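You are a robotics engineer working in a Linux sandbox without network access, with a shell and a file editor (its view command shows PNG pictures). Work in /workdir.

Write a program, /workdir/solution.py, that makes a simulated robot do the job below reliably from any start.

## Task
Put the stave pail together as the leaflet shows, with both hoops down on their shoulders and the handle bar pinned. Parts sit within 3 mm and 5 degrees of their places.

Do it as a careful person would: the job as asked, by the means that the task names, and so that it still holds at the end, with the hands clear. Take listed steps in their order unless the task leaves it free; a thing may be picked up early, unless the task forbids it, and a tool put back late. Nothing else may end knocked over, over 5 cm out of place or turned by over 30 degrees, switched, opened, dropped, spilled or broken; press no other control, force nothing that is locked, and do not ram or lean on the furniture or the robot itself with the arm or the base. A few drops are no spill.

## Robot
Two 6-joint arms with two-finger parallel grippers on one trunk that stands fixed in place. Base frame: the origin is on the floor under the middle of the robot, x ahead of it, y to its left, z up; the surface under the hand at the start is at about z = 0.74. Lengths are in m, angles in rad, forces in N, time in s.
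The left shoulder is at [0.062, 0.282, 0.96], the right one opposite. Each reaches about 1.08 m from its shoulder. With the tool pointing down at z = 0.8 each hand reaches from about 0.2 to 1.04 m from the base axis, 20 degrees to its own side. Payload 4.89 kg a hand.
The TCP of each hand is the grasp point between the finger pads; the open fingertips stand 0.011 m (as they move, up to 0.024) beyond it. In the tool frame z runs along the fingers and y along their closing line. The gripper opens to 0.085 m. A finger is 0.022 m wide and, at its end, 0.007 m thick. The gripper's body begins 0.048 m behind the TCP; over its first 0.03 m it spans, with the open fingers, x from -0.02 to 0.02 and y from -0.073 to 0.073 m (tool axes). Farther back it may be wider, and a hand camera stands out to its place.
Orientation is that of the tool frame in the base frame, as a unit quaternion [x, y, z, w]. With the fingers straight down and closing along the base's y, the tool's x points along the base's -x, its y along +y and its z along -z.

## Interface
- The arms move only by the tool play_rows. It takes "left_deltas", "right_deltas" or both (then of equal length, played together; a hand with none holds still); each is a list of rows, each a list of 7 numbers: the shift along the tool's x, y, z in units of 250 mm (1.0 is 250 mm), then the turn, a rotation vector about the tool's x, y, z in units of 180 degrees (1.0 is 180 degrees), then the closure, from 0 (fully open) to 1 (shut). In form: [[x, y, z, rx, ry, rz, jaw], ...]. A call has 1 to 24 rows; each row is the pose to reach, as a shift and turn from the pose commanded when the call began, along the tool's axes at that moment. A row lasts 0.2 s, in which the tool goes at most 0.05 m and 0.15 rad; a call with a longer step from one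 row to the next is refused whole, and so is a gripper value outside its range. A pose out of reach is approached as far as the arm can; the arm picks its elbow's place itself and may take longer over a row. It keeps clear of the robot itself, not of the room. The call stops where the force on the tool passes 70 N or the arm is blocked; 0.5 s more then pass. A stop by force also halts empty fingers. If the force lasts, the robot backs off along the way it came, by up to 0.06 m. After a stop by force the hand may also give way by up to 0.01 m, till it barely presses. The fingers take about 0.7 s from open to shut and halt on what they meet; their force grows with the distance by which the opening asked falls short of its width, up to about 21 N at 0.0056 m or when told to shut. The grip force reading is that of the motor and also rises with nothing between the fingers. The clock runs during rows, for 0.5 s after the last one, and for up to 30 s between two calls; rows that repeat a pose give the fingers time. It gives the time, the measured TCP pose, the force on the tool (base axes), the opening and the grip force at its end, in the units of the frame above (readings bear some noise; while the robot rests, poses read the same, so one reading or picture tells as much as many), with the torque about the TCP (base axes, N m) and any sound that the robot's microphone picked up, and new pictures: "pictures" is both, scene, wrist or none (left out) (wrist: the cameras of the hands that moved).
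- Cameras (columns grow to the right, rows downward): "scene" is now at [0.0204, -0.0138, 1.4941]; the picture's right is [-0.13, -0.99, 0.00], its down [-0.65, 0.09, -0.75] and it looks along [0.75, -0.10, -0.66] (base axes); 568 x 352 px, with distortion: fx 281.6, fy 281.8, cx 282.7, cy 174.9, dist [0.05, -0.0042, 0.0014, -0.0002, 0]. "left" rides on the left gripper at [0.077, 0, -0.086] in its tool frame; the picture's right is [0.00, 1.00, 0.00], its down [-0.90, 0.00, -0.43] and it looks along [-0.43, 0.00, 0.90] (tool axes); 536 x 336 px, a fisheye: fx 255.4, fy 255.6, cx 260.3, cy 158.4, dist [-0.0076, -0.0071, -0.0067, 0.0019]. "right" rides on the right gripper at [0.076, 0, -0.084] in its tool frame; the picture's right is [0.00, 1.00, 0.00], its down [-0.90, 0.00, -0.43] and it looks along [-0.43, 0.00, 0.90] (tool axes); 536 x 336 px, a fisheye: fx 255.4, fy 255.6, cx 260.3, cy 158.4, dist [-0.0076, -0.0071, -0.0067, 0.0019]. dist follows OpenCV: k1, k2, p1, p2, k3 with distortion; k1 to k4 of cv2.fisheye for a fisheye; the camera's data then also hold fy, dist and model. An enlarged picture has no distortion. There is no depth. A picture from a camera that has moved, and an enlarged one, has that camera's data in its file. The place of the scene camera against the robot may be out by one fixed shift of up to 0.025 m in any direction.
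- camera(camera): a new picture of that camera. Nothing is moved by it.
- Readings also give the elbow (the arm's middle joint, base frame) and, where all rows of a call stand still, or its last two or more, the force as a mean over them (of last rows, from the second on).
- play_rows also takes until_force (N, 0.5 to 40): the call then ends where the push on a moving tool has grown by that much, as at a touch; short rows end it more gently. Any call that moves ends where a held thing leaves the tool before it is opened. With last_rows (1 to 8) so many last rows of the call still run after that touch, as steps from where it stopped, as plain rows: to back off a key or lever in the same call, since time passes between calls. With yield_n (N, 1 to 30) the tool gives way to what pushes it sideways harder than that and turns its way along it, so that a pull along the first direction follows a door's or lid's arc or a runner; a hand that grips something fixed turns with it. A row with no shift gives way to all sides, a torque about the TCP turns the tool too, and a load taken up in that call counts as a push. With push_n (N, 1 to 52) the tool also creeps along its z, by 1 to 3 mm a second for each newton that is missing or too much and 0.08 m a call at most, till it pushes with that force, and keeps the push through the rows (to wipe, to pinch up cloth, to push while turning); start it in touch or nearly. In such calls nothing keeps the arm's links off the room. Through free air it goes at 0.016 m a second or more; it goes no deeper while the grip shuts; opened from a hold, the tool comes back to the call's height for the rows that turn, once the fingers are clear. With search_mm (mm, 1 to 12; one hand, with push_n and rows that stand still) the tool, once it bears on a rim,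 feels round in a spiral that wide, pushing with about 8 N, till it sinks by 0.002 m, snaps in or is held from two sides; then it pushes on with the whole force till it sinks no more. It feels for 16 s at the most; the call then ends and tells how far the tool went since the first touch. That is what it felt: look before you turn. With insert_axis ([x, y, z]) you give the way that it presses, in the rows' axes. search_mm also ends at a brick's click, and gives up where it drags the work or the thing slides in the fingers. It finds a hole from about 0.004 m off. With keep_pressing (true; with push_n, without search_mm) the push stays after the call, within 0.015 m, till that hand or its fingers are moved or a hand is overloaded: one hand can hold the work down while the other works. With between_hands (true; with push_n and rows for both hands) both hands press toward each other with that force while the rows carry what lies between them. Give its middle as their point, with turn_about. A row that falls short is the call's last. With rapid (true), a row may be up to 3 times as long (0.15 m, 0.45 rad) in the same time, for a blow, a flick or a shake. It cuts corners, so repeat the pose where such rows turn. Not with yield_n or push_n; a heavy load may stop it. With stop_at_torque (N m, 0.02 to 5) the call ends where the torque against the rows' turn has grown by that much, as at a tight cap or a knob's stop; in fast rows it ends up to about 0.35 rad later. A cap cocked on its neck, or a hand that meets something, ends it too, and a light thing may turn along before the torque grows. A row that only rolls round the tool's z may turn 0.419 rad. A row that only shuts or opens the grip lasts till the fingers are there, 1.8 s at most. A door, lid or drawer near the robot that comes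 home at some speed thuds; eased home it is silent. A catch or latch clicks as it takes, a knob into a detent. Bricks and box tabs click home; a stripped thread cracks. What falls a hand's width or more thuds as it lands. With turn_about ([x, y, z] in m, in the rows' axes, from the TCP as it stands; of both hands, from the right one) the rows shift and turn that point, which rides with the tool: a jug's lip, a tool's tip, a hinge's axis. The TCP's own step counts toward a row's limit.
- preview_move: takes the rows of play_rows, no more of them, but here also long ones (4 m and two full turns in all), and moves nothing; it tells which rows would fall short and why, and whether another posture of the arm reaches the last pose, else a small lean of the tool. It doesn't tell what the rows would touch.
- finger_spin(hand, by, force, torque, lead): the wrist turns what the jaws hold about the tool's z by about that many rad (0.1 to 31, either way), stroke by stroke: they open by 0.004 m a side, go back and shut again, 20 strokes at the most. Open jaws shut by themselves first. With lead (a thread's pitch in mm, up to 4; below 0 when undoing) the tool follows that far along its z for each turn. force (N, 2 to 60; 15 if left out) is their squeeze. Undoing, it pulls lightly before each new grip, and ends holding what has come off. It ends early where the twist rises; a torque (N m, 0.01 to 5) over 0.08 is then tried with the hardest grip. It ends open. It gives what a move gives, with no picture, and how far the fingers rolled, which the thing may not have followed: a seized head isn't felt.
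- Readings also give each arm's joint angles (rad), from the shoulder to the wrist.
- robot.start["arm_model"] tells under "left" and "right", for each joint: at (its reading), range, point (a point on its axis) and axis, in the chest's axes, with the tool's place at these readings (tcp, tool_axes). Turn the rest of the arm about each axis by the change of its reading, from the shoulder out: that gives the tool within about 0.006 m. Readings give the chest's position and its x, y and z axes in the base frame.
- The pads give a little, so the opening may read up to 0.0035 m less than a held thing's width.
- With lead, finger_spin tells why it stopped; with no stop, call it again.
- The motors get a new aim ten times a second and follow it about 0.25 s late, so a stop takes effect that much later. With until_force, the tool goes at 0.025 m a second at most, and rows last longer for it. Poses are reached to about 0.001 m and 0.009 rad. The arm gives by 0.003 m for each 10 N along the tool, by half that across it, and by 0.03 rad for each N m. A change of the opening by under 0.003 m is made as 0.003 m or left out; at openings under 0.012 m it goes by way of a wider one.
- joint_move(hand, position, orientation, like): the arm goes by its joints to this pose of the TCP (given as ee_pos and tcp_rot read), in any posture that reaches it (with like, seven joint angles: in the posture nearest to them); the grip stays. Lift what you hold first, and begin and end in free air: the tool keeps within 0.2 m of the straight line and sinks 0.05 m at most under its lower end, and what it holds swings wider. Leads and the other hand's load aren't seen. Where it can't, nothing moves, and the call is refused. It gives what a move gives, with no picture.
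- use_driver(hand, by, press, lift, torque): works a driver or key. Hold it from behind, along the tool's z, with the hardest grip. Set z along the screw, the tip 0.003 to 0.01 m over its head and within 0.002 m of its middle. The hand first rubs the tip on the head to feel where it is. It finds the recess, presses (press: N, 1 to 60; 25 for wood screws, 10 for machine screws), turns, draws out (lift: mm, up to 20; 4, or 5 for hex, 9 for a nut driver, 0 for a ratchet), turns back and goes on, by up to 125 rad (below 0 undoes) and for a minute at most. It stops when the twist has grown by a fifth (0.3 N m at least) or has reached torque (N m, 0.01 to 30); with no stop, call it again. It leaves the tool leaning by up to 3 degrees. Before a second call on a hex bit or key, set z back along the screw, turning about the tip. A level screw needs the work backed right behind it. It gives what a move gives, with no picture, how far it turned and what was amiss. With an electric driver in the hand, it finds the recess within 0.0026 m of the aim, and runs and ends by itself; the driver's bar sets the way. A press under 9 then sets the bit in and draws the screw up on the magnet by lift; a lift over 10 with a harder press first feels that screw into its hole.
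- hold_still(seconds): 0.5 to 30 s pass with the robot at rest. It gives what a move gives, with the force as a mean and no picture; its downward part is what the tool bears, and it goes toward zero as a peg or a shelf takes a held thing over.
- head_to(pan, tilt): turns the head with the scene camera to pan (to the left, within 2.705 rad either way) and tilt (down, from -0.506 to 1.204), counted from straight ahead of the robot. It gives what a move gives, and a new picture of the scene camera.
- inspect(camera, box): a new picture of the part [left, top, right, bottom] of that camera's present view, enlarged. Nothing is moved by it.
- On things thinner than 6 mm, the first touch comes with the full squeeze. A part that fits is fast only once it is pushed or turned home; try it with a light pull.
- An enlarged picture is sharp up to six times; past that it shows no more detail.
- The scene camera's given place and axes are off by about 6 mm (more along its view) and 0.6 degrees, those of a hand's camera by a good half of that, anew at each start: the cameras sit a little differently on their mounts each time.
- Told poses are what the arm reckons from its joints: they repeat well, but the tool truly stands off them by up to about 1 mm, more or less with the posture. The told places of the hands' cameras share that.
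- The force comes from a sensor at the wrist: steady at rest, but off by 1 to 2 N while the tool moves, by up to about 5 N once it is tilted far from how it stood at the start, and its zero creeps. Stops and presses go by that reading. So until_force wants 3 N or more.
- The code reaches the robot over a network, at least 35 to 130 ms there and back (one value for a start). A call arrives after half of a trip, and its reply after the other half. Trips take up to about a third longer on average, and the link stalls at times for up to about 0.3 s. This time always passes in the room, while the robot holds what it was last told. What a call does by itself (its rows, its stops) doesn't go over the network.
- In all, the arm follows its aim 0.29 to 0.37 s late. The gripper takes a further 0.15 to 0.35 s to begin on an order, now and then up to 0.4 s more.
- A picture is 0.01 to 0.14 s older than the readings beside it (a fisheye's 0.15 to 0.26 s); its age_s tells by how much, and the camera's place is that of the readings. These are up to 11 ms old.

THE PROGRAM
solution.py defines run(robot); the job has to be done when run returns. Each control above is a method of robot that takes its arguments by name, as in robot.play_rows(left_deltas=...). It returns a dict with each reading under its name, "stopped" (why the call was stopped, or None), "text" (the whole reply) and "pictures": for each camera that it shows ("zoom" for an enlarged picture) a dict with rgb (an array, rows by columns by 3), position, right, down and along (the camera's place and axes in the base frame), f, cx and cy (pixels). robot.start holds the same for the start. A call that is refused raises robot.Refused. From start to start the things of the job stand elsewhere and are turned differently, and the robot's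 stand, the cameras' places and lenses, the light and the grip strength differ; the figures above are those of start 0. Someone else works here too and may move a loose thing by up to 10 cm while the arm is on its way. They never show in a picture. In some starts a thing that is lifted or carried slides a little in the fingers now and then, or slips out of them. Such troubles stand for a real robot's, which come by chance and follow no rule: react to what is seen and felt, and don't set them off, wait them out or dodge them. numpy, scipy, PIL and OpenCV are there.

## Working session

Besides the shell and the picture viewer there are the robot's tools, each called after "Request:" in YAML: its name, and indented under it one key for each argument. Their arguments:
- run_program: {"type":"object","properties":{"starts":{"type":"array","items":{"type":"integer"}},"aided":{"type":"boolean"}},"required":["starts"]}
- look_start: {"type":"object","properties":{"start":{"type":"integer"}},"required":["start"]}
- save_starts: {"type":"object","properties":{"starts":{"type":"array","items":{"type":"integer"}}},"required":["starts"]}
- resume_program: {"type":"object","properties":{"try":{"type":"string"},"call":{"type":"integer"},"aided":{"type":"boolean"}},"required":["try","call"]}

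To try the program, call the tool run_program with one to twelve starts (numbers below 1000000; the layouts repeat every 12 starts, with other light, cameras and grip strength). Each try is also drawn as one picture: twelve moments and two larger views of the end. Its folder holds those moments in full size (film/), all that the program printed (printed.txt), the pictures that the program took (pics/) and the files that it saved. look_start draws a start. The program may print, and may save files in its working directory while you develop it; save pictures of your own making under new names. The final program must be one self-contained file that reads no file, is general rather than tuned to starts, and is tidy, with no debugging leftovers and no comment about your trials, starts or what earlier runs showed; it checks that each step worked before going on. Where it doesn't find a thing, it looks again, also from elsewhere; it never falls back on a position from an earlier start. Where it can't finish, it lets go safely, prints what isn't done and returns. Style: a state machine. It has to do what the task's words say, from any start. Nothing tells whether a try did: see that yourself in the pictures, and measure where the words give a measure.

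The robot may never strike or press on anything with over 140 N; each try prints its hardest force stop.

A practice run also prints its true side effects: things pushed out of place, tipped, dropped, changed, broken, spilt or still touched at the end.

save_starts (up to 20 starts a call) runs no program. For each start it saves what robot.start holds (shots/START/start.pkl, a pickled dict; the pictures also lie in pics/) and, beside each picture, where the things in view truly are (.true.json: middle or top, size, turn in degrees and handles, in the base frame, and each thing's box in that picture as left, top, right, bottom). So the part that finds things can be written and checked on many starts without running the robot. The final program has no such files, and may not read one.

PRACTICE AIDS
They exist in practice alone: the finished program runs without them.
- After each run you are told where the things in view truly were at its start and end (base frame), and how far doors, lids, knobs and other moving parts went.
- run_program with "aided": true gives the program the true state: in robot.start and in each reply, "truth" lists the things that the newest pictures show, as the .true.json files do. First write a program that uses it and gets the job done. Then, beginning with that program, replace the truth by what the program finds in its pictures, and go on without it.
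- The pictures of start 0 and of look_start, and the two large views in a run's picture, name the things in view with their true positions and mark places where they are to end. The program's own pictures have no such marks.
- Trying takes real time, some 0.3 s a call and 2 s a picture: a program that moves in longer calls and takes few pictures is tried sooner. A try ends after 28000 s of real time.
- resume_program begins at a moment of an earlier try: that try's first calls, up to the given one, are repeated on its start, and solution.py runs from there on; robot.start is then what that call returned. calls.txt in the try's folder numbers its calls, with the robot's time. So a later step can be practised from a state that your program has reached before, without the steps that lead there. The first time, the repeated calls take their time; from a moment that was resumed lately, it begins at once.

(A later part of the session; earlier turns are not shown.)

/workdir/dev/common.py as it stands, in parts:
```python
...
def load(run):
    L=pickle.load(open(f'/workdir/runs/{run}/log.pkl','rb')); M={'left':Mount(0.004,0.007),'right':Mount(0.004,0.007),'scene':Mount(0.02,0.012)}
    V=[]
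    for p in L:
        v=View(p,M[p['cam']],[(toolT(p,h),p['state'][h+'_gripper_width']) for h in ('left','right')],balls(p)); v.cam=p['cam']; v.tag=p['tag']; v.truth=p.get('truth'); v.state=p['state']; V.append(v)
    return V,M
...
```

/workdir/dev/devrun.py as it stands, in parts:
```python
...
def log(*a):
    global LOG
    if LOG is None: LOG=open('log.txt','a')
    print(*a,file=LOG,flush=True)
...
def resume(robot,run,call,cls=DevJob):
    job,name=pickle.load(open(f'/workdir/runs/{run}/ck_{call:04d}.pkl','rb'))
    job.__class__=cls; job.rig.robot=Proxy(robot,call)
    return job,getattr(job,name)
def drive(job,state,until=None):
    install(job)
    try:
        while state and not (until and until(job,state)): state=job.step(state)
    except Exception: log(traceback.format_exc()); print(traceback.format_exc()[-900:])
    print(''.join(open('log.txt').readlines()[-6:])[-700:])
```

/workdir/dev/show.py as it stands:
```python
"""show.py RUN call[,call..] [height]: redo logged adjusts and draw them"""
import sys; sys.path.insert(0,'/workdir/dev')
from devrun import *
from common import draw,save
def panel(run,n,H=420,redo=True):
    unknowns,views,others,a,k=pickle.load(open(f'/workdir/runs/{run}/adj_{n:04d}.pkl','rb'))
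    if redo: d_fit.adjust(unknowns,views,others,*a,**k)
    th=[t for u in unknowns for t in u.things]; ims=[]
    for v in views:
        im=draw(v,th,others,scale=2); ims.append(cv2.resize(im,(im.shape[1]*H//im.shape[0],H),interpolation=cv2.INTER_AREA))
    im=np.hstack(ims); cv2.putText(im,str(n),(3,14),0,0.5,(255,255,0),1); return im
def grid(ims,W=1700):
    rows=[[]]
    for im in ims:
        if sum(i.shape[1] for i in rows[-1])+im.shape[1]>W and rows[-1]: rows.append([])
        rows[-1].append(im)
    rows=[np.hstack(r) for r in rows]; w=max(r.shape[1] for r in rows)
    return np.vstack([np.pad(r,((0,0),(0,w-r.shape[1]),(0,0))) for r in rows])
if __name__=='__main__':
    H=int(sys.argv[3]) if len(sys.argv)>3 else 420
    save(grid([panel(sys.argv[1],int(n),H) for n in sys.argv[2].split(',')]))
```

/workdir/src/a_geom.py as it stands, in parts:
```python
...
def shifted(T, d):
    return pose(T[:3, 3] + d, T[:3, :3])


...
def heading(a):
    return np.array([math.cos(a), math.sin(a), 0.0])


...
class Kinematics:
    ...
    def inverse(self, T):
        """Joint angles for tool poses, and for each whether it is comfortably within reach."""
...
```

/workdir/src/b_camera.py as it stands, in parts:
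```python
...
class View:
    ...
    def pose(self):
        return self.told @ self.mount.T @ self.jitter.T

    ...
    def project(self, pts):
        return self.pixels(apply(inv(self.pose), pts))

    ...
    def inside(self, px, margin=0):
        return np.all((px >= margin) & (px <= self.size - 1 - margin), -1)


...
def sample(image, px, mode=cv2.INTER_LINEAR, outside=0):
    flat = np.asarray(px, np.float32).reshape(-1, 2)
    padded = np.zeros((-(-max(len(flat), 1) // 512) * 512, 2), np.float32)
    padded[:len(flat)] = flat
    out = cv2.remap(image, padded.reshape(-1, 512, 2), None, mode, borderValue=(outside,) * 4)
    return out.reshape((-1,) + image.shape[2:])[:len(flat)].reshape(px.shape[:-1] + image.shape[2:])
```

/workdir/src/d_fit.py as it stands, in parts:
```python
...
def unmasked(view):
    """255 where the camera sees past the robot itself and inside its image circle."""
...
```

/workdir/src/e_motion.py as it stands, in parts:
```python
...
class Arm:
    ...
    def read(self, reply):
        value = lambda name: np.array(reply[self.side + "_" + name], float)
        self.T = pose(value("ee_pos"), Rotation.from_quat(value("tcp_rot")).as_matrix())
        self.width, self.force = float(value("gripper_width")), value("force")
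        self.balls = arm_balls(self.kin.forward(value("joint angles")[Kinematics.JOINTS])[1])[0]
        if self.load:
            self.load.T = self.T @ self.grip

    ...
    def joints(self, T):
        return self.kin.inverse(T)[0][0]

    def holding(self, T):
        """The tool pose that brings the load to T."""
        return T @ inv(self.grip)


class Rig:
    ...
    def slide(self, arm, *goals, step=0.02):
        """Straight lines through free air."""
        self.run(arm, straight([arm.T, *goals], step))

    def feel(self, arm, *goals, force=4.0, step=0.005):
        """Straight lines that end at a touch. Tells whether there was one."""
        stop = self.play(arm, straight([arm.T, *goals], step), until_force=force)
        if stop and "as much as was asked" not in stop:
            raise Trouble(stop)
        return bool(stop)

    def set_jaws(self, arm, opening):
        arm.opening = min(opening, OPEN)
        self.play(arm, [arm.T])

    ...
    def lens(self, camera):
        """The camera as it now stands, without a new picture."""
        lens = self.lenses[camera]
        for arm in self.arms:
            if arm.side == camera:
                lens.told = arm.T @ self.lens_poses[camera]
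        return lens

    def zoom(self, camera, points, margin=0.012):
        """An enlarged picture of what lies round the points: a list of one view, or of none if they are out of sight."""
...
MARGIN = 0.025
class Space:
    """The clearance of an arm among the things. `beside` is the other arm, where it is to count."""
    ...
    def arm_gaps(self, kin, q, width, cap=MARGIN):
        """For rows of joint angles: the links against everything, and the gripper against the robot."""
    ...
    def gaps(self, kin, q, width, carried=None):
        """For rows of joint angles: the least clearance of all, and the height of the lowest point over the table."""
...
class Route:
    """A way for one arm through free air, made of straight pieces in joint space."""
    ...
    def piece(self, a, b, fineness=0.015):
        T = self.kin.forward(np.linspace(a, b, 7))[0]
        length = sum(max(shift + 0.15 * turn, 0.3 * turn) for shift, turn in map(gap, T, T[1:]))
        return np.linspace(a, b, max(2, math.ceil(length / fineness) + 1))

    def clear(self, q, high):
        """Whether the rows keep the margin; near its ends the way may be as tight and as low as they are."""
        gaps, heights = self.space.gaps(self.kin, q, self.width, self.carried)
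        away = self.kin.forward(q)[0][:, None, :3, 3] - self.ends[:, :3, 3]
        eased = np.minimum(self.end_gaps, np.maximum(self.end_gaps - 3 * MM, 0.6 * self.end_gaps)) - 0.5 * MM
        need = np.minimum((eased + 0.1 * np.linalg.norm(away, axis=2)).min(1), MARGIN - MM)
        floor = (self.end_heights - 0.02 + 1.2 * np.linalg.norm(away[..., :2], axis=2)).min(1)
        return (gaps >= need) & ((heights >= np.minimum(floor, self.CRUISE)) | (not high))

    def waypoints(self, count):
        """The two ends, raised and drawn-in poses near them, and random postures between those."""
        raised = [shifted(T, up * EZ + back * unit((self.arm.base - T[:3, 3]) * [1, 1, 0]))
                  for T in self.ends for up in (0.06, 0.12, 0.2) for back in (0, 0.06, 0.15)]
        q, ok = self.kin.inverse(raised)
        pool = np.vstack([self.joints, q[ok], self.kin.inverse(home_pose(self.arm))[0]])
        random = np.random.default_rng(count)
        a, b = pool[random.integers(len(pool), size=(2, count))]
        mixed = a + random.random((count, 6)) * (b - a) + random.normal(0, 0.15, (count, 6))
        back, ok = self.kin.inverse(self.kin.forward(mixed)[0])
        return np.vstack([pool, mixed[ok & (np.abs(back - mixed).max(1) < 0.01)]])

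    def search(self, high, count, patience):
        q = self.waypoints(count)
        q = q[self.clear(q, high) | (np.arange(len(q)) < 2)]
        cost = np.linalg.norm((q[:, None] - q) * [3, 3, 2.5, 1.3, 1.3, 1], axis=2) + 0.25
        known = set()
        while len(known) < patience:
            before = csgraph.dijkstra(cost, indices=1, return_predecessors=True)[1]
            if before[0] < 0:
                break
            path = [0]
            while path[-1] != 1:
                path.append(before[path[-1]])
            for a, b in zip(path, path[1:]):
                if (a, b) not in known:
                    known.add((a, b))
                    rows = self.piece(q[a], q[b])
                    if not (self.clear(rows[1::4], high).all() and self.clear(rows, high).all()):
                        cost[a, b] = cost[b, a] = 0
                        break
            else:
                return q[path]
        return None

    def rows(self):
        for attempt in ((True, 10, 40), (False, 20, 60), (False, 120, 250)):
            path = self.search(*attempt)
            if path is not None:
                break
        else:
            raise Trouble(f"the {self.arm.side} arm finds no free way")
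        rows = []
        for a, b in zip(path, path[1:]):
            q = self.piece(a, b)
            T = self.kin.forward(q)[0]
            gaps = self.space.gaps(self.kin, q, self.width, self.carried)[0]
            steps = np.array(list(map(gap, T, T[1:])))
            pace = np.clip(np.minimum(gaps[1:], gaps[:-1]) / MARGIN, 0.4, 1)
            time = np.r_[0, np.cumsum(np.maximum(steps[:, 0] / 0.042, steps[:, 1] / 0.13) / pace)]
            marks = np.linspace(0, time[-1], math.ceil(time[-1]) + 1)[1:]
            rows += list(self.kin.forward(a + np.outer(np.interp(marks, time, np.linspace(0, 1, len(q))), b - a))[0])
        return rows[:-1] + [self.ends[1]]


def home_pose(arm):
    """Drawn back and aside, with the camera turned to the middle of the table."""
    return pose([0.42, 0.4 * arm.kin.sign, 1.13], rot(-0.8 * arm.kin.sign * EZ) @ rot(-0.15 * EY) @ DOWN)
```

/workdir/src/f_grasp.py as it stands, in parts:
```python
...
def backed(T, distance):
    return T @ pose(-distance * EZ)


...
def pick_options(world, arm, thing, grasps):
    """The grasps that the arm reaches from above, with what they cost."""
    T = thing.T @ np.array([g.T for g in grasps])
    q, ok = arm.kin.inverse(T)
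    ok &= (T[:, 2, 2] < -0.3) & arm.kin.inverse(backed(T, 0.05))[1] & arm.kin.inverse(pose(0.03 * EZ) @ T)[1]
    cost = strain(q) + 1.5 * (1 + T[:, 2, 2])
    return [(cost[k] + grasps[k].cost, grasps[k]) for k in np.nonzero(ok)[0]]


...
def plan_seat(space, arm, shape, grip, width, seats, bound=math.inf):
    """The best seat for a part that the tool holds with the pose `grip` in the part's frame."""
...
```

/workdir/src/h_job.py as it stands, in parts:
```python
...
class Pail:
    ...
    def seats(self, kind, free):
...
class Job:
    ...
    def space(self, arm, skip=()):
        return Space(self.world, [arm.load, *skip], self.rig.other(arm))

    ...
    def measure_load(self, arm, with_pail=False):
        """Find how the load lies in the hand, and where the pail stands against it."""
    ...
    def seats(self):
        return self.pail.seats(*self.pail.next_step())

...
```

Request:
run_program:
  starts: [10]
  aided: true

```text
start 10: the program ran to its end; ended at 266 s after 198 calls; force stops 0; side effects: pail stave is still touched; picture: runs/013_start10/film.png
truly, at the start (base frame, m): pail bottom middle [0.689, 0.017, 0.754], turned -92.0 degrees; short stave middle [0.515, -0.171, 0.8], turned 173.0 degrees; short stave middle [0.846, -0.074, 0.8], turned 134.0 degrees; short stave middle [0.626, -0.144, 0.8], turned -139.0 degrees; long stave middle [0.891, -0.195, 0.755], turned -139.0 degrees; short stave middle [0.878, -0.003, 0.8], turned -44.0 degrees; short stave middle [0.831, -0.351, 0.8], turned -1.0 degrees; short stave middle [0.908, 0.351, 0.8], turned 24.0 degrees; short stave middle [0.858, 0.421, 0.8], turned 76.0 degrees; short stave middle [0.883, 0.294, 0.8], turned -20.0 degrees; long stave middle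 [0.874, 0.073, 0.829], turned 54.0 degrees; short stave middle [0.875, 0.186, 0.8], turned -102.0 degrees; short stave middle [0.813, 0.122, 0.8], turned 8.0 degrees; wide hoop middle [0.579, 0.304, 0.752], turned -4.0 degrees; narrow hoop middle [0.578, -0.296, 0.747], turned 176.0 degrees; handle bar middle [0.527, 0.04, 0.747], turned -112.0 degrees
truly, at the end (base frame, m): pail bottom middle [0.689, 0.017, 0.754], turned -92.0 degrees; short stave middle [0.727, 0.079, 0.814], turned 148.0 degrees; short stave middle [0.846, -0.074, 0.8], turned 134.0 degrees; short stave middle [0.753, 0.051, 0.814], turned 119.0 degrees; long stave middle [0.69, 0.089, 0.843], turned 179.0 degrees; short stave middle [0.878, -0.003, 0.8], turned -44.0 degrees; short stave middle [0.724, -0.046, 0.814], turned 29.0 degrees; short stave middle [0.75, -0.02, 0.814], turned 59.0 degrees; short stave middle [0.858, 0.421, 0.8], turned 76.0 degrees; short stave middle [0.883, 0.294, 0.83], turned -20.0 degrees; long stave middle [0.688, -0.056, 0.843], turned -2.0 degrees; short stave middle [0.875, 0.186, 0.8], turned -102.0 degrees; short stave middle [0.761, 0.015, 0.814], turned 89.0 degrees; wide hoop middle [0.579, 0.304, 0.752], turned -4.0 degrees; narrow hoop middle [0.578, -0.296, 0.747], turned 176.0 degrees; handle bar middle [0.527, 0.04, 0.747], turned -112.0 degrees
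Traceback (most recent call last):
  File "/workdir/dev/devrun.py", line 63, in drive
    while state and not (until and until(job,state)): state=job.step(state)
                                                            ~~~~~~~~^^^^^^^
  File "/workdir/dev/devrun.py", line 55, in step
    return state()
  File "/workdir/src/h_job.py", line 237, in carry
    self.travel(arm, arm.holding(seating.seat.way[0]))
    ~~~~~~~~~~~^^^^^^^^^^^^^^^^^^^^^^^^^^^^^^^^^^^^^^^
  File "/workdir/src/h_job.py", line 114, in travel
    self.rig.run(arm, Route(self.space(arm), arm, goal).rows())
                      ~~~~~~~~~~~~~~~~~~~~~~~~~~~~~~~~~~~~~~^^
  File "/workdir/src/e_motion.py", line 288, in rows
    raise Trouble(f"the {self.arm.side} arm finds no free way")
e_motion.Trouble: the left arm finds no free way

    self.rig.run(arm, Route(self.space(arm), arm, goal).rows())
                      ~~~~~~~~~~~~~~~~~~~~~~~~~~~~~~~~~~~~~~^^
  File "/workdir/src/e_motion.py", line 288, in rows
    raise Trouble(f"the {self.arm.side} arm finds no free way")
e_motion.Trouble: the left arm finds no free way
```

```bash
cd /workdir; cut -c1-190 runs/013_start10/log.txt | grep -v "^ *File\|^    " | tail -32
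```

```text
[112] t=140 cpu=15 pick left short [0.813 0.123 0.8  ] final=True cost=1.1 along=[ 0.  0. -1.] open=30
   adj 117 3 views short [-0.1  0.1  0.4  1.8  2.1 -4. ] s=0.79 v=205
   adj 125 3 views short [ 0.6  0.3 -0.8  3.9 -1.1  3.4] s=0.85 v=143
[125] t=162 cpu=15 carry 
   adj 129 3 views short [-1.9  0.   0.5  6.   3.3 -2.8] s=0.85 v=153 | bottom [-0.7  0.5  0.1  0.3 -0.6 -5.2] s=0.71 v=368
[129] t=167 cpu=16 set_stave slot 9
   stop 131 stopped in row 9 (left hand): the force on the tool changed by as much as was asked; the commanded pose now lies on the row's line, as far along as th
   adj 136 3 views short [-0.4  0.7  0.1 -1.3 -9.5 -4.1] s=0.78 v=163 | bottom [ 0.2 -0.1  0.1  0.1 -0.7  1.4] s=0.71 v=349
[136] t=174 cpu=16 choose 
[136] t=174 cpu=26 pick left short [0.908 0.352 0.8  ] final=True cost=4.6 along=[ 0.  0. -1.] open=30
   adj 141 3 views short [-0.  -0.9  0.2  2.6  0.6 -4.2] s=0.86 v=191
   adj 149 3 views short [0.6 0.3 0.9 4.1 6.3 2.7] s=0.84 v=150
[149] t=197 cpu=27 carry 
   adj 153 3 views short [-2.2 -0.   1.5  0.2  9.7 -0. ] s=0.86 v=179 | bottom [-0.1  0.2  0.1 -0.1  1.3  2.4] s=0.73 v=296
[153] t=203 cpu=27 set_stave slot 8
   adj 160 3 views short [ -0.3  -0.1  -0.1  -1.7 -10.9  -5. ] s=0.80 v=122 | bottom [0.3 0.1 0.  0.3 0.5 0.4] s=0.72 v=319
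[160] t=210 cpu=27 choose 
[160] t=210 cpu=32 pick right short [ 0.627 -0.144  0.8  ] final=True cost=1.6 along=[ 0.  0. -1.] open=30
   adj 165 3 views short [-0.  -0.3  0.  -2.1 -2.   8.1] s=0.83 v=202
   adj 173 3 views short [-0.1  0.1  0.3 -3.4 -0.1 -4. ] s=0.81 v=145
[173] t=231 cpu=32 carry 
   adj 178 3 views short [ 0.8  0.6  0.1 -0.9  4.2  3.3] s=0.84 v=145 | bottom [ 0.2 -1.3 -0.  -0.4  0.5 -0.9] s=0.80 v=298
[178] t=239 cpu=33 set_stave slot 10
   adj 185 3 views short [ 0.3 -0.2 -0.1  4.1 -3.4 -1.3] s=0.71 v=108 | bottom [ 0.5  0.4 -0.1 -0.3  0.1  0.2] s=0.78 v=318
[185] t=248 cpu=33 choose 
[185] t=248 cpu=34 pick left short [0.883 0.295 0.801] final=True cost=0.4 along=[-0.26  0.   -0.97] open=30
   adj 190 3 views short [ -0.4  -0.2   0.1   0.9   0.5 -16.2] s=0.89 v=204
   adj 198 3 views short [ 0.1  0.1 -0.4  2.4 -3.  -1.5] s=0.88 v=143
[198] t=265 cpu=35 carry 
Traceback (most recent call last):
e_motion.Trouble: the left arm finds no free way
```

View /workdir/runs/013_start10/film.png

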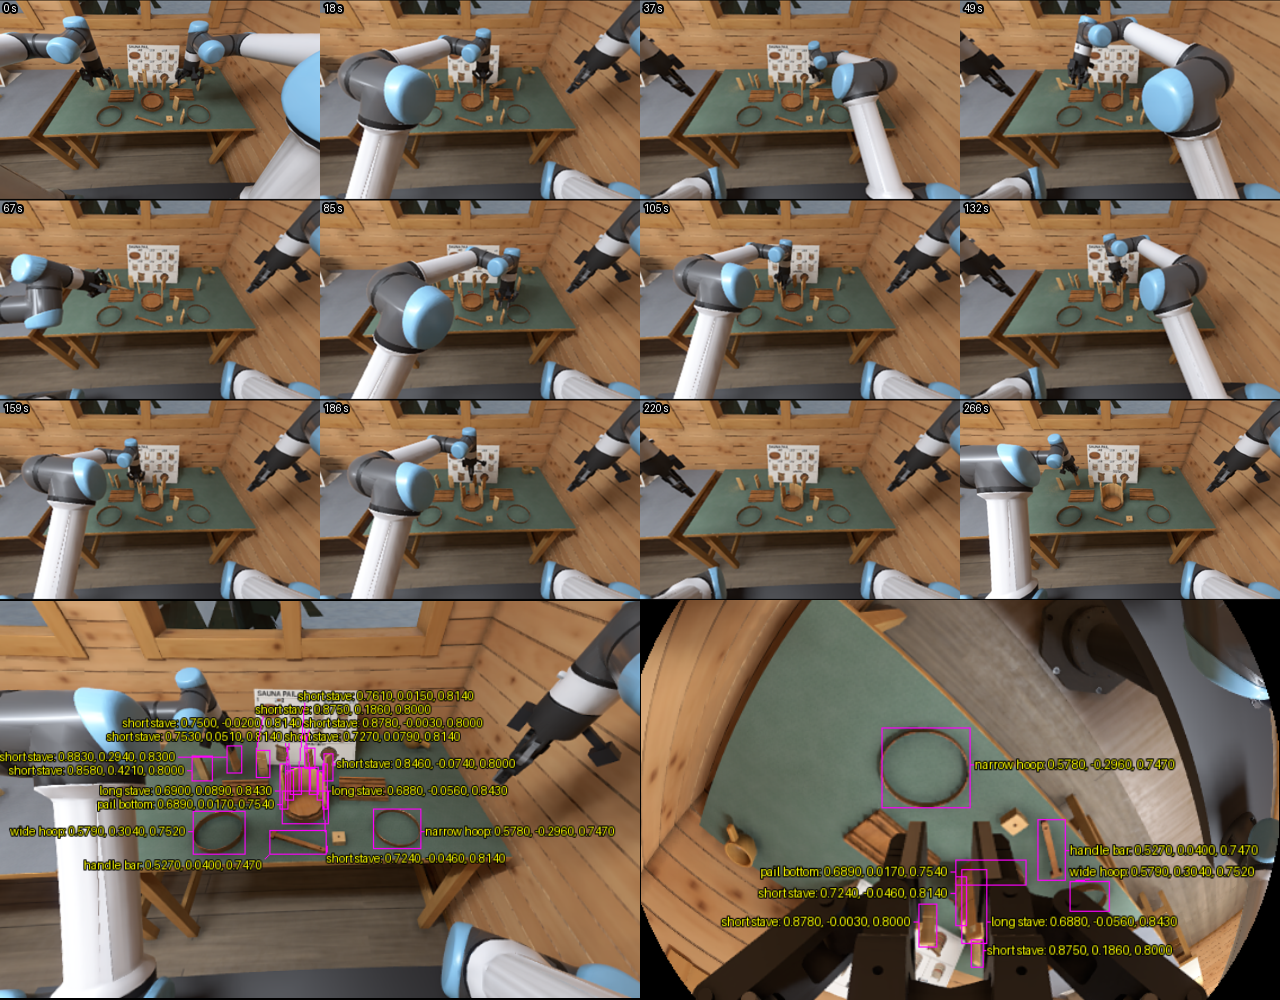

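```bash
cd /workdir; cat > dev/t4.py <<'EOF'
from devrun import *
job,name=pickle.load(open('/workdir/runs/013_start10/ck_0198.pkl','rb'))
arm=job.arm
seating = plan_seat(Space(job.world, [arm.load]), arm, arm.load.shape, inv(arm.grip), arm.width, job.seats())
print(seating.seat.name,seating.cost)
goal=arm.holding(seating.seat.way[0])
r=Route(job.space(arm),arm,goal); print(r.joints,r.end_gaps,r.end_heights); print(arm.T,goal)
q=r.waypoints(10); print(r.clear(q,False).astype(int)); print(r.space.gaps(r.kin,q,r.width,r.carried)[0])
rows=r.piece(r.joints[0],r.joints[1]); print(r.space.gaps(r.kin,rows,r.width,r.carried)[0])
print(r.space.arm_gaps(r.kin,r.joints,r.width))
for a in job.rig.arms:
  for tilt in (0.15,0.4,0.55,0.7):
    for x in (0.42,0.48):
      T=pose([x, 0.4 * a.kin.sign, 1.13], rot(-0.8 * a.kin.sign * EZ) @ rot(-tilt * EY) @ DOWN); q,ok=a.kin.inverse(T); print(tilt,x,q,ok,Space(job.world).arm_gaps(a.kin,q,OPEN))
  break
EOF
cd dev; python t4.py
```

```text
5 0.014337179821407774
[[-0.0475  0.7792  1.219   2.2367  1.4696 -0.3939]
 [ 0.4413  0.5609  1.5773  2.3762  1.4771 -0.3584]] [0.025  0.0132] [0.0314 0.0404]
[[-0.9051  0.3511  0.2396  0.8763]
 [ 0.3395  0.9363 -0.0898  0.3001]
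 [-0.2559  0.0001 -0.9667  0.8896]
 [ 0.      0.      0.      1.    ]] [[-0.6666  0.7253  0.1722  0.6358]
 [ 0.7013  0.6885 -0.1849 -0.0252]
 [-0.2527 -0.0025 -0.9675  0.8986]
 [ 0.      0.      0.      1.    ]]
[1 1 1 1 1 1 1 1 1 1 1 1 1 1 0 1 1 1 1 1 0 1 1 1 1 1 0 1 0 1 1]
[ 0.025   0.0132  0.025   0.025   0.025   0.025   0.025   0.025   0.025   0.025   0.025   0.0174  0.025   0.025   0.0182  0.025   0.025   0.025   0.025   0.025   0.0136  0.025   0.025   0.025
  0.025   0.025   0.0108  0.025  -0.0538  0.025   0.025 ]
[ 0.025   0.025   0.025   0.0248  0.0209  0.0136  0.0076  0.009   0.0125  0.0159  0.0163  0.0167  0.017   0.0188  0.025   0.0216  0.0168  0.0132  0.0087  0.0024 -0.0021  0.0002 -0.0013  0.0016
  0.0065  0.0059  0.0102  0.0118  0.0145  0.0146  0.0129  0.0131  0.0132]
[0.025 0.025]
0.15 0.42 [[-0.4295 -0.4494  1.9656  1.5667  1.4295 -1.2257]] [ True] [0.0136]
0.15 0.48 [[-0.3613 -0.2877  1.8694  1.6418  1.4333 -1.157 ]] [ True] [0.025]
0.4 0.42 [[-0.6266 -0.5574  2.0615  1.5648  1.1752 -1.4143]] [ True] [-0.0301]
0.4 0.48 [[-0.5178 -0.3861  1.9859  1.7053  1.1842 -1.297 ]] [ True] [0.0124]
0.55 0.42 [[-0.7521 -0.6126  2.1134  1.5124  1.0209 -1.5486]] [ True] [-0.0569]
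0.55 0.48 [[-0.6162 -0.4364  2.0538  1.7118  1.0281 -1.3897]] [ True] [-0.0063]
0.7 0.42 [[-0.8751 -0.6561  2.1579  1.4145  0.8753 -1.7065]] [ True] [-0.0778]
0.7 0.48 [[-0.7126 -0.4779  2.1182  1.6894  0.8722 -1.4944]] [ True] [-0.0233]
```

```bash
cd /workdir; cat > dev/t4.py <<'EOF'
from devrun import *
job,name=pickle.load(open('/workdir/runs/013_start10/ck_0198.pkl','rb'))
a=job.rig.arms[0]; lens=job.rig.lenses['left']
pts=np.array([[x,y,z] for x in np.linspace(0.58,0.92,6) for y in np.linspace(-0.1,0.18,5) for z in (0.75,0.83,0.93)])
for x,y,z in ((0.42,0.4,1.13),(0.48,0.42,1.13),(0.48,0.45,1.2)):
 for yaw in (-0.3,0,0.3):
  for tilt,roll in ((0,0),(0.2,0),(0.2,0.3),(0.35,0.3)):
      T=pose([x,y,z], rot(-roll*EX)@rot(yaw * EZ) @ rot(-tilt * EY) @ DOWN); q,ok=a.kin.inverse(T)
      lens.told=T@job.rig.lens_poses['left']; r=[]
      for w in (0.02,0.04,0.085):
        lens.hands=[(T,w)]; lens.balls=[]; lens.cache={}; px=lens.project(pts); r.append(((sample(unmasked(lens),px)>250)&lens.inside(px,10)).mean())
      print(x,y,z,yaw,tilt,roll,ok,Space(job.world).arm_gaps(a.kin,q,OPEN),np.round(r,2))
EOF
cd dev; python t4.py
```

```text
0.42 0.4 1.13 -0.3 0 0 [ True] [0.025] [0.21 0.17 0.24]
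0.42 0.4 1.13 -0.3 0.2 0 [ True] [0.0108] [0.47 0.39 0.56]
0.42 0.4 1.13 -0.3 0.2 0.3 [ True] [-0.0194] [0.63 0.68 0.9 ]
0.42 0.4 1.13 -0.3 0.35 0.3 [ True] [-0.049] [0.84 0.84 0.98]
0.42 0.4 1.13 0 0 0 [ True] [0.025] [0.57 0.49 0.41]
0.42 0.4 1.13 0 0.2 0 [ True] [0.0194] [0.81 0.76 0.67]
0.42 0.4 1.13 0 0.2 0.3 [ True] [-0.0178] [0.81 0.74 0.81]
0.42 0.4 1.13 0 0.35 0.3 [ True] [-0.0433] [0.93 0.91 0.94]
0.42 0.4 1.13 0.3 0 0 [ True] [0.025] [0.9  0.86 0.78]
0.42 0.4 1.13 0.3 0.2 0 [ True] [0.025] [0.94 0.92 0.9 ]
0.42 0.4 1.13 0.3 0.2 0.3 [ True] [-0.0115] [0.98 0.96 0.91]
0.42 0.4 1.13 0.3 0.35 0.3 [ True] [-0.0262] [1.   1.   0.97]
0.48 0.42 1.13 -0.3 0 0 [ True] [0.025] [0.38 0.31 0.37]
0.48 0.42 1.13 -0.3 0.2 0 [ True] [0.025] [0.62 0.54 0.6 ]
0.48 0.42 1.13 -0.3 0.2 0.3 [ True] [0.025] [0.74 0.74 0.89]
0.48 0.42 1.13 -0.3 0.35 0.3 [ True] [0.0006] [0.91 0.91 0.96]
0.48 0.42 1.13 0 0 0 [ True] [0.025] [0.71 0.66 0.54]
0.48 0.42 1.13 0 0.2 0 [ True] [0.025] [0.92 0.87 0.79]
0.48 0.42 1.13 0 0.2 0.3 [ True] [0.0228] [0.91 0.86 0.89]
0.48 0.42 1.13 0 0.35 0.3 [ True] [-0.0019] [0.98 0.97 0.97]
0.48 0.42 1.13 0.3 0 0 [ True] [0.025] [0.91 0.89 0.87]
0.48 0.42 1.13 0.3 0.2 0 [ True] [0.025] [0.93 0.93 0.92]
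0.48 0.42 1.13 0.3 0.2 0.3 [ True] [0.0243] [1.   0.99 0.97]
0.48 0.42 1.13 0.3 0.35 0.3 [ True] [0.0048] [1. 1. 1.]
0.48 0.45 1.2 -0.3 0 0 [ True] [0.025] [0.48 0.39 0.44]
0.48 0.45 1.2 -0.3 0.2 0 [ True] [0.025] [0.76 0.66 0.7 ]
0.48 0.45 1.2 -0.3 0.2 0.3 [ True] [0.025] [0.87 0.86 0.96]
0.48 0.45 1.2 -0.3 0.35 0.3 [ True] [0.0091] [0.97 0.97 0.99]
0.48 0.45 1.2 0 0 0 [ True] [0.025] [0.88 0.8  0.71]
0.48 0.45 1.2 0 0.2 0 [ True] [0.025] [0.98 0.97 0.9 ]
0.48 0.45 1.2 0 0.2 0.3 [ True] [0.025] [0.98 0.92 0.96]
0.48 0.45 1.2 0 0.35 0.3 [ True] [0.0013] [1.   0.99 0.99]
0.48 0.45 1.2 0.3 0 0 [ True] [0.025] [0.98 0.97 0.96]
0.48 0.45 1.2 0.3 0.2 0 [ True] [0.025] [0.97 0.97 0.97]
0.48 0.45 1.2 0.3 0.2 0.3 [ True] [0.025] [1.   1.   0.99]
0.48 0.45 1.2 0.3 0.35 0.3 [ True] [0.0032] [0.99 0.99 0.99]
```

```bash
cd /workdir; python - <<'EOF'
p='src/e_motion.py'; s=open(p).read()
a=s.index('def home_pose')
s=s[:a]+'''def home_pose(arm):
    """Drawn back and aside, so that the camera sees the middle of the table beside the fingers."""
    return pose([0.46, 0.43 * arm.kin.sign, 1.15], rot(0.3 * arm.kin.sign * EZ) @ rot(-0.2 * EY) @ DOWN)
'''
s=s.replace('''    def clear(self, q, high):''','''    def clear(self, q, high, widening):''')
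s=s.replace('''need = np.minimum((eased + 0.1 * np.linalg.norm(away, axis=2)).min(1), MARGIN - MM)''','''need = np.minimum((eased + widening * np.linalg.norm(away, axis=2)).min(1), MARGIN - MM)''')
s=s.replace('''        q, ok = self.kin.inverse(raised)
''','''        raised += [shifted(T, up * EZ + 0.025 * heading(a)) for T in self.ends for up in (0.05, 0.14) for a in range(6)]
        q, ok = self.kin.inverse(raised)
''')
s=s.replace('''    def search(self, high, count, patience):''','''    def search(self, count, patience, *rules):''')
s=s.replace("self.clear(q, high)","self.clear(q, *rules)").replace("self.clear(rows[1::4], high).all() and self.clear(rows, high).all()","self.clear(rows[1::4], *rules).all() and self.clear(rows, *rules).all()")
s=s.replace("for attempt in ((True, 10, 40), (False, 20, 60), (False, 120, 250)):","for attempt in ((10, 40, True, 0.08), (20, 60, False, 0.03), (120, 250, False, 0.01)):")
open(p,'w').write(s)
EOF
cat > dev/t4.py <<'EOF'
from devrun import *
job,name=pickle.load(open('/workdir/runs/013_start10/ck_0198.pkl','rb'))
arm=job.arm
seating = plan_seat(Space(job.world, [arm.load]), arm, arm.load.shape, inv(arm.grip), arm.width, job.seats())
goal=arm.holding(seating.seat.way[0])
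t=time.time(); r=Route(job.space(arm),arm,goal); rows=r.rows(); print(time.time()-t,len(rows)); print(np.array(rows)[::2,:3,3])
EOF
cd dev; python t4.py; cat > /workdir/solution.py <<'EOF'
import sys
sys.path.insert(0,'/workdir/dev')
from devrun import *
def run(robot):
    job,state=resume(robot,'013_start10',198)
    drive(job,state)
EOF
```

```text
2.4242920875549316 17
[[ 0.8687  0.2906  0.9147]
 [ 0.8461  0.2472  0.9563]
 [ 0.8176  0.1906  0.9849]
 [ 0.7775  0.129   1.018 ]
 [ 0.7303  0.0725  1.0508]
 [ 0.7118  0.0451  1.0107]
 [ 0.6848  0.0146  0.9641]
 [ 0.6555 -0.011   0.9228]
 [ 0.6358 -0.0252  0.8986]]
```

Request:
resume_program:
  try: "013_start10"
  call: 198
  aided: true

```text
start 10: the program ran to its end; ended at 408 s after 108 calls; force stops 0; side effects: none; picture: runs/014_start10/film.png
truly, at the start (base frame, m): pail bottom middle [0.689, 0.017, 0.754], turned -92.0 degrees; short stave middle [0.515, -0.171, 0.8], turned 173.0 degrees; short stave middle [0.846, -0.074, 0.8], turned 134.0 degrees; short stave middle [0.626, -0.144, 0.8], turned -139.0 degrees; long stave middle [0.891, -0.195, 0.755], turned -139.0 degrees; short stave middle [0.878, -0.003, 0.8], turned -44.0 degrees; short stave middle [0.831, -0.351, 0.8], turned -1.0 degrees; short stave middle [0.908, 0.351, 0.8], turned 24.0 degrees; short stave middle [0.858, 0.421, 0.8], turned 76.0 degrees; short stave middle [0.883, 0.294, 0.8], turned -20.0 degrees; long stave middle [0.874, 0.073, 0.829], turned 54.0 degrees; short stave middle [0.875, 0.186, 0.8], turned -102.0 degrees; short stave middle [0.813, 0.122, 0.8], turned 8.0 degrees; wide hoop middle [0.579, 0.304, 0.752], turned -4.0 degrees; narrow hoop middle [0.578, -0.296, 0.747],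 turned 176.0 degrees; handle bar middle [0.527, 0.04, 0.747], turned -112.0 degrees
truly, at the end (base frame, m): pail bottom middle [0.689, 0.017, 0.754], turned -92.0 degrees; short stave middle [0.727, 0.079, 0.814], turned 148.0 degrees; short stave middle [0.655, 0.08, 0.814], turned -151.0 degrees; short stave middle [0.753, 0.051, 0.814], turned 119.0 degrees; long stave middle [0.691, 0.089, 0.843], turned 179.0 degrees; short stave middle [0.618, 0.018, 0.814], turned -92.0 degrees; short stave middle [0.724, -0.046, 0.814], turned 29.0 degrees; short stave middle [0.75, -0.02, 0.814], turned 59.0 degrees; short stave middle [0.627, -0.018, 0.814], turned -62.0 degrees; short stave middle [0.653, -0.045, 0.814], turned -32.0 degrees; long stave middle [0.688, -0.056, 0.843], turned -2.0 degrees; short stave middle [0.628, 0.054, 0.814], turned -121.0 degrees; short stave middle [0.761, 0.015, 0.814], turned 89.0 degrees; wide hoop middle [0.579, 0.304, 0.752], turned -4.0 degrees; narrow hoop middle [0.578, -0.296, 0.747], turned 176.0 degrees; handle bar middle [0.527, 0.04, 0.747], turned -112.0 degrees
 in drive
    while state and not (until and until(job,state)): state=job.step(state)
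                                                            ~~~~~~~~^^^^^^^
  File "/workdir/dev/devrun.py", line 55, in step
    return state()
  File "/workdir/src/h_job.py", line 182, in choose
    self.plan = plan_fetch(self.world, self.rig.arms, loose, self.seats())
                ~~~~~~~~~~^^^^^^^^^^^^^^^^^^^^^^^^^^^^^^^^^^^^^^^^^^^^^^^^
  File "/workdir/src/f_grasp.py", line 234, in plan_fetch
    options = pick_options(world, arm, thing, [g for g in GRASPS[thing.kind] if g.final != relay])
  File "/workdir/src/f_grasp.py", line 156, in pick_options
    T = thing.T @ np.array([g.T for g in grasps])
        ~~~~~~~~^~~~~~~~~~~~~~~~~~~~~~~~~~~~~~~~~
ValueError: matmul: Input operand 1 has a mismatch in its core dimension 0, with gufunc signature (n?,k),(k,m?)->(n?,m?) (size 0 is different from 4)

    options = pick_options(world, arm, thing, [g for g in GRASPS[thing.kind] if g.final != relay])
  File "/workdir/src/f_grasp.py", line 156, in pick_options
    T = thing.T @ np.array([g.T for g in grasps])
        ~~~~~~~~^~~~~~~~~~~~~~~~~~~~~~~~~~~~~~~~~
ValueError: matmul: Input operand 1 has a mismatch in its core dimension 0, with gufunc signature (n?,k),(k,m?)->(n?,m?) (size 0 is different from 4)
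```

```bash
cd /workdir; python - <<'EOF'
p='src/f_grasp.py'; s=open(p).read()
s=s.replace("T = thing.T @ np.array([g.T for g in grasps])","T = thing.T @ np.reshape([g.T for g in grasps], (-1, 4, 4))")
s=s.replace('''    """The grasps that the arm reaches from above, with what they cost."""
''','''    """The grasps that the arm reaches from above, with what they cost."""
    if not grasps:
        return []
''')
open(p,'w').write(s)
EOF
ls runs/014_start10/ck*; cut -c1-190 runs/014_start10/log.txt | grep -v "^ *File\|^    " | tail -14; head -3 runs/014_start10/calls.txt; tail -2 runs/014_start10/calls.txt
```

```text
runs/014_start10/ck_0198.pkl
runs/014_start10/ck_0202.pkl
runs/014_start10/ck_0209.pkl
runs/014_start10/ck_0222.pkl
runs/014_start10/ck_0226.pkl
runs/014_start10/ck_0233.pkl
runs/014_start10/ck_0246.pkl
runs/014_start10/ck_0251.pkl
runs/014_start10/ck_0258.pkl
runs/014_start10/ck_0271.pkl
runs/014_start10/ck_0275.pkl
runs/014_start10/ck_0282.pkl
runs/014_start10/ck_0295.pkl
runs/014_start10/ck_0299.pkl
runs/014_start10/ck_0306.pkl
   stop 277 stopped in row 15 (left hand): the force on the tool changed by as much as was asked; the commanded pose now lies on the row's line, as far along as t
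   adj 282 3 views short [-0.7 -0.4  0.4  1.2 -2.5 -4.5] s=0.78 v=254 | bottom [ 0.   0.2 -0.   0.2 -0.5  0. ] s=0.64 v=239
[282] t=380 cpu=17 choose 
[282] t=380 cpu=17 pick left short [ 0.879 -0.002  0.8  ] final=True cost=2.3 along=[-0.26  0.   -0.97] open=30
   adj 287 3 views short [-0.3 -0.1  0.3  0.8  0.1 -0.6] s=0.83 v=274
   adj 295 3 views short [ 0.9 -0.  -0.2  6.2 -2.4 -0.8] s=0.88 v=232
[295] t=394 cpu=18 carry 
   adj 299 3 views short [-0.6 -0.   0.4  0.5  4.8 -1. ] s=0.83 v=236 | bottom [ 0.2 -0.1  0.1  0.1  0.3 -0.6] s=0.70 v=178
[299] t=400 cpu=20 set_stave slot 3
   adj 306 3 views short [-0.1  0.   0.8 -1.6 -3.5 -8.1] s=0.50 v=189 | bottom [ 0.1  0.2 -0.2  0.1  0.1  2.1] s=0.73 v=181
[306] t=408 cpu=20 choose 
Traceback (most recent call last):
ValueError: matmul: Input operand 1 has a mismatch in its core dimension 0, with gufunc signature (n?,k),(k,m?)->(n?,m?) (size 0 is different from 4)

1 3.0 s play_rows
2 6.0 s play_rows
3 6.1 s inspect
305 408.2 s inspect
306 408.2 s inspect
```

```bash
cd /workdir; sed -i "s/resume(robot,'013_start10',198)/resume(robot,'014_start10',306)/" solution.py; cat solution.py
```

```text
import sys
sys.path.insert(0,'/workdir/dev')
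from devrun import *
def run(robot):
    job,state=resume(robot,'014_start10',306)
    drive(job,state)
```

Request:
resume_program:
  try: "014_start10"
  call: 306
  aided: true

```text
start 10: the program ran to its end; ended at 479 s after 57 calls; force stops 0; side effects: none; picture: runs/015_start10/film.png
truly, at the start (base frame, m): pail bottom middle [0.689, 0.017, 0.754], turned -92.0 degrees; short stave middle [0.515, -0.171, 0.8], turned 173.0 degrees; short stave middle [0.846, -0.074, 0.8], turned 134.0 degrees; short stave middle [0.626, -0.144, 0.8], turned -139.0 degrees; long stave middle [0.891, -0.195, 0.755], turned -139.0 degrees; short stave middle [0.878, -0.003, 0.8], turned -44.0 degrees; short stave middle [0.831, -0.351, 0.8], turned -1.0 degrees; short stave middle [0.908, 0.351, 0.8], turned 24.0 degrees; short stave middle [0.858, 0.421, 0.8], turned 76.0 degrees; short stave middle [0.883, 0.294, 0.8], turned -20.0 degrees; long stave middle [0.874, 0.073, 0.829], turned 54.0 degrees; short stave middle [0.875, 0.186, 0.8], turned -102.0 degrees; short stave middle [0.813, 0.122, 0.8], turned 8.0 degrees; wide hoop middle [0.579, 0.304, 0.752], turned -4.0 degrees; narrow hoop middle [0.578, -0.296, 0.747], turned 176.0 degrees; handle bar middle [0.527, 0.04, 0.747], turned -112.0 degrees
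truly, at the end (base frame, m): pail bottom middle [0.689, 0.017, 0.754], turned -92.0 degrees; short stave middle [0.727, 0.078, 0.814], turned 149.0 degrees; short stave middle [0.654, 0.079, 0.814], turned -151.0 degrees; short stave middle [0.753, 0.051, 0.814], turned 119.0 degrees; long stave middle [0.691, 0.084, 0.843], turned 179.0 degrees; short stave middle [0.617, 0.018, 0.814], turned -92.0 degrees; short stave middle [0.725, -0.046, 0.814], turned 28.0 degrees; short stave middle [0.751, -0.02, 0.814], turned 59.0 degrees; short stave middle [0.626, -0.018, 0.814], turned -62.0 degrees; short stave middle [0.651, -0.045, 0.814], turned -32.0 degrees; long stave middle [0.688, -0.051, 0.843], turned -1.0 degrees; short stave middle [0.627, 0.054, 0.814], turned -121.0 degrees; short stave middle [0.761, 0.015, 0.814], turned 89.0 degrees; wide hoop middle [0.69, 0.017, 0.808], turned -3.0 degrees; narrow hoop middle [0.69, 0.017, 0.85], turned -122.0 degrees; handle bar middle [0.527, 0.04, 0.747], turned -112.0 degrees
Traceback (most recent call last):
  File "/workdir/dev/devrun.py", line 63, in drive
    while state and not (until and until(job,state)): state=job.step(state)
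                                                            ~~~~~~~~^^^^^^^
  File "/workdir/dev/devrun.py", line 55, in step
    return state()
  File "/workdir/src/h_job.py", line 184, in choose
    raise Trouble(f"no {kind} part can be taken")
e_motion.Trouble: no bar part can be taken

  File "/workdir/dev/devrun.py", line 55, in step
    return state()
  File "/workdir/src/h_job.py", line 184, in choose
    raise Trouble(f"no {kind} part can be taken")
e_motion.Trouble: no bar part can be taken
```

```bash
cd /workdir; cut -c1-190 runs/015_start10/log.txt | grep -v "^ *File\|^    " | tail -24; python dev/show.py 015_start10 $(ls runs/015_start10/adj* | sed 's/.*adj_0*//;s/.pkl//' | sed -n '2p;3p;4p;5p;10p' | paste -sd,) 300
```

```text
[306] t=0 cpu=0 choose 
[306] t=0 cpu=3 pick right wide [0.579 0.305 0.751] final=True cost=0.8 along=[ 0.  0. -1.] open=22
   adj 312 3 views wide [ 0.9  0.6 -1.8  0.   3.1 -0. ] s=0.83 v=387
   adj 320 3 views wide [-1.8 -0.2 -0.2 11.6  3.7  3.5] s=0.78 v=330
[320] t=431 cpu=4 carry 
   adj 324 3 views wide [ 0.4 -0.2 -1.2  2.3 -0.5 -0.1] s=0.68 v=352 | bottom [-0.5  0.2 -0.1 -1.3  0.9  2.2] s=0.65 v=206
[324] t=436 cpu=4 lay_hoop 
   adj 329 3 views wide [-0.1 -0.1  0.5 -1.1 -3.   0.3] s=0.63 v=311 | bottom [-0.2 -0.3 -0.  -0.3  0.6  0.6] s=0.71 v=175
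   adj 335 3 views wide [  0.   -1.1   3.  -40.  -52.2   0.3] s=0.57 v=149 | bottom [ 0.  -0.5 -0.  -0.1 -1.   6.8] s=0.61 v=200
[335] t=446 cpu=5 choose 
[335] t=446 cpu=8 pick right narrow [ 0.58  -0.296  0.746] final=True cost=0.8 along=[-0.  0. -1.] open=22
   adj 340 3 views narrow [-0.3  1.   0.   3.6  3.9  0.1] s=0.75 v=339
   adj 348 3 views narrow [-1.3 -0.  -2.2 10.6 -3.8  2.6] s=0.80 v=273
[348] t=463 cpu=9 carry 
   adj 352 3 views narrow [-0.  -0.4  1.  -4.2 -9.3  1. ] s=0.60 v=339 | bottom [-0.4  0.2  0.   0.9 -1.9 -3.8] s=0.60 v=204
[352] t=468 cpu=10 lay_hoop 
   adj 357 3 views narrow [-0.5 -0.1  0.2  1.2  7.   1.4] s=0.57 v=301 | bottom [ 0.5  0.2 -0.   0.8  0.5 -1.6] s=0.68 v=183
   adj 363 3 views narrow [ -0.3   0.1   3.  -12.8 -24.1   0. ] s=0.63 v=192 | bottom [ 0.2 -0.4 -0.1 -0.7 -0.4  3.9] s=0.64 v=201
[363] t=479 cpu=11 choose 
Traceback (most recent call last):
e_motion.Trouble: no bar part can be taken
```

View /workdir/v/a.png

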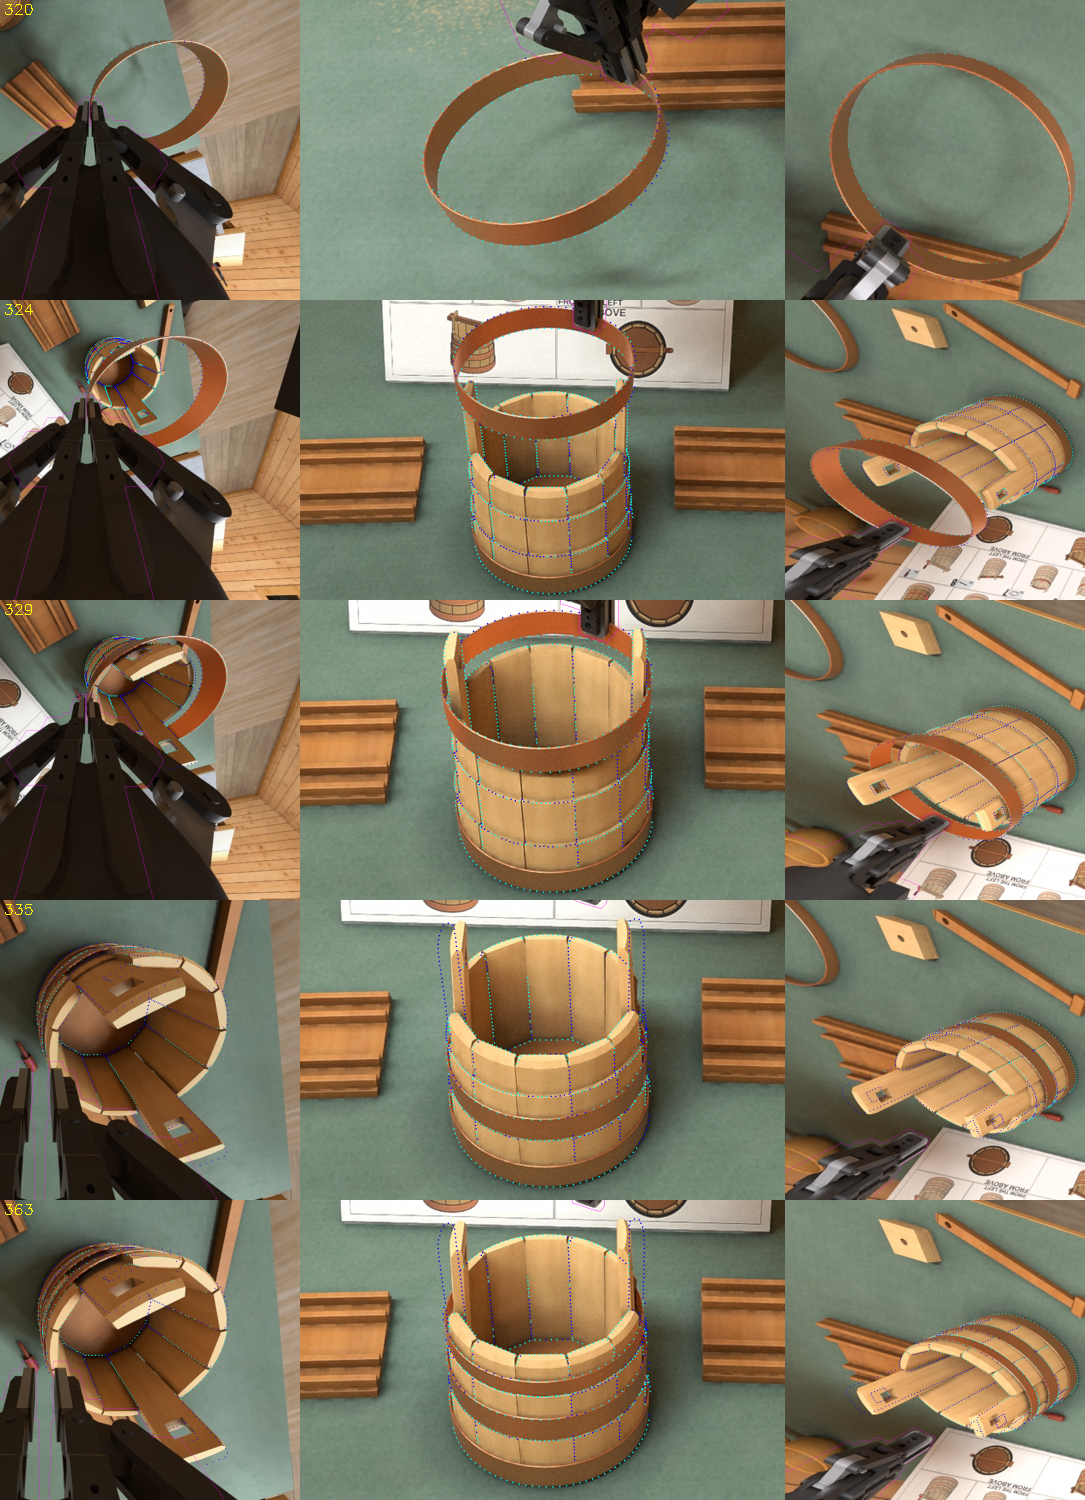

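```bash
cd /workdir; cat > solution.py <<'EOF'
import sys
sys.path.insert(0,'/workdir/dev')
from devrun import *
def run(robot):
    job,state=resume(robot,'015_start10',324)
    s=job; arm=s.arm; rig=s.rig; R=rig.robot; ims=[]
    def snap(tag):
        v=rig.zoom('scene',s.pail.points)[0]; ims.append(v.rgb)
        log(tag,'F',arm.force,'w',arm.width,[(t['name'][:6],t['centre'],t['tilt']) for t in R.truth if t['name'] in('long stave','wide hoop')])
    snap('start')
    rig.slide(arm, s.goal(0), step=0.01); rig.feel(arm, s.goal(1)); snap('g1')
    s.measure_load(arm,True); rig.feel(arm,s.goal(1),s.goal(2)); snap('g2')
    arm.load=None; rig.set_jaws(arm,arm.width+RELEASE); snap('open')
    rig.slide(arm,backed(arm.T,0.04)); snap('back')
    cv2.imwrite('/workdir/v/a.png',np.hstack([cv2.resize(i,(i.shape[1]*380//i.shape[0],380)) for i in ims])[:,:,::-1])
    print(open('log.txt').read())
EOF
```

```text
(no output)
```

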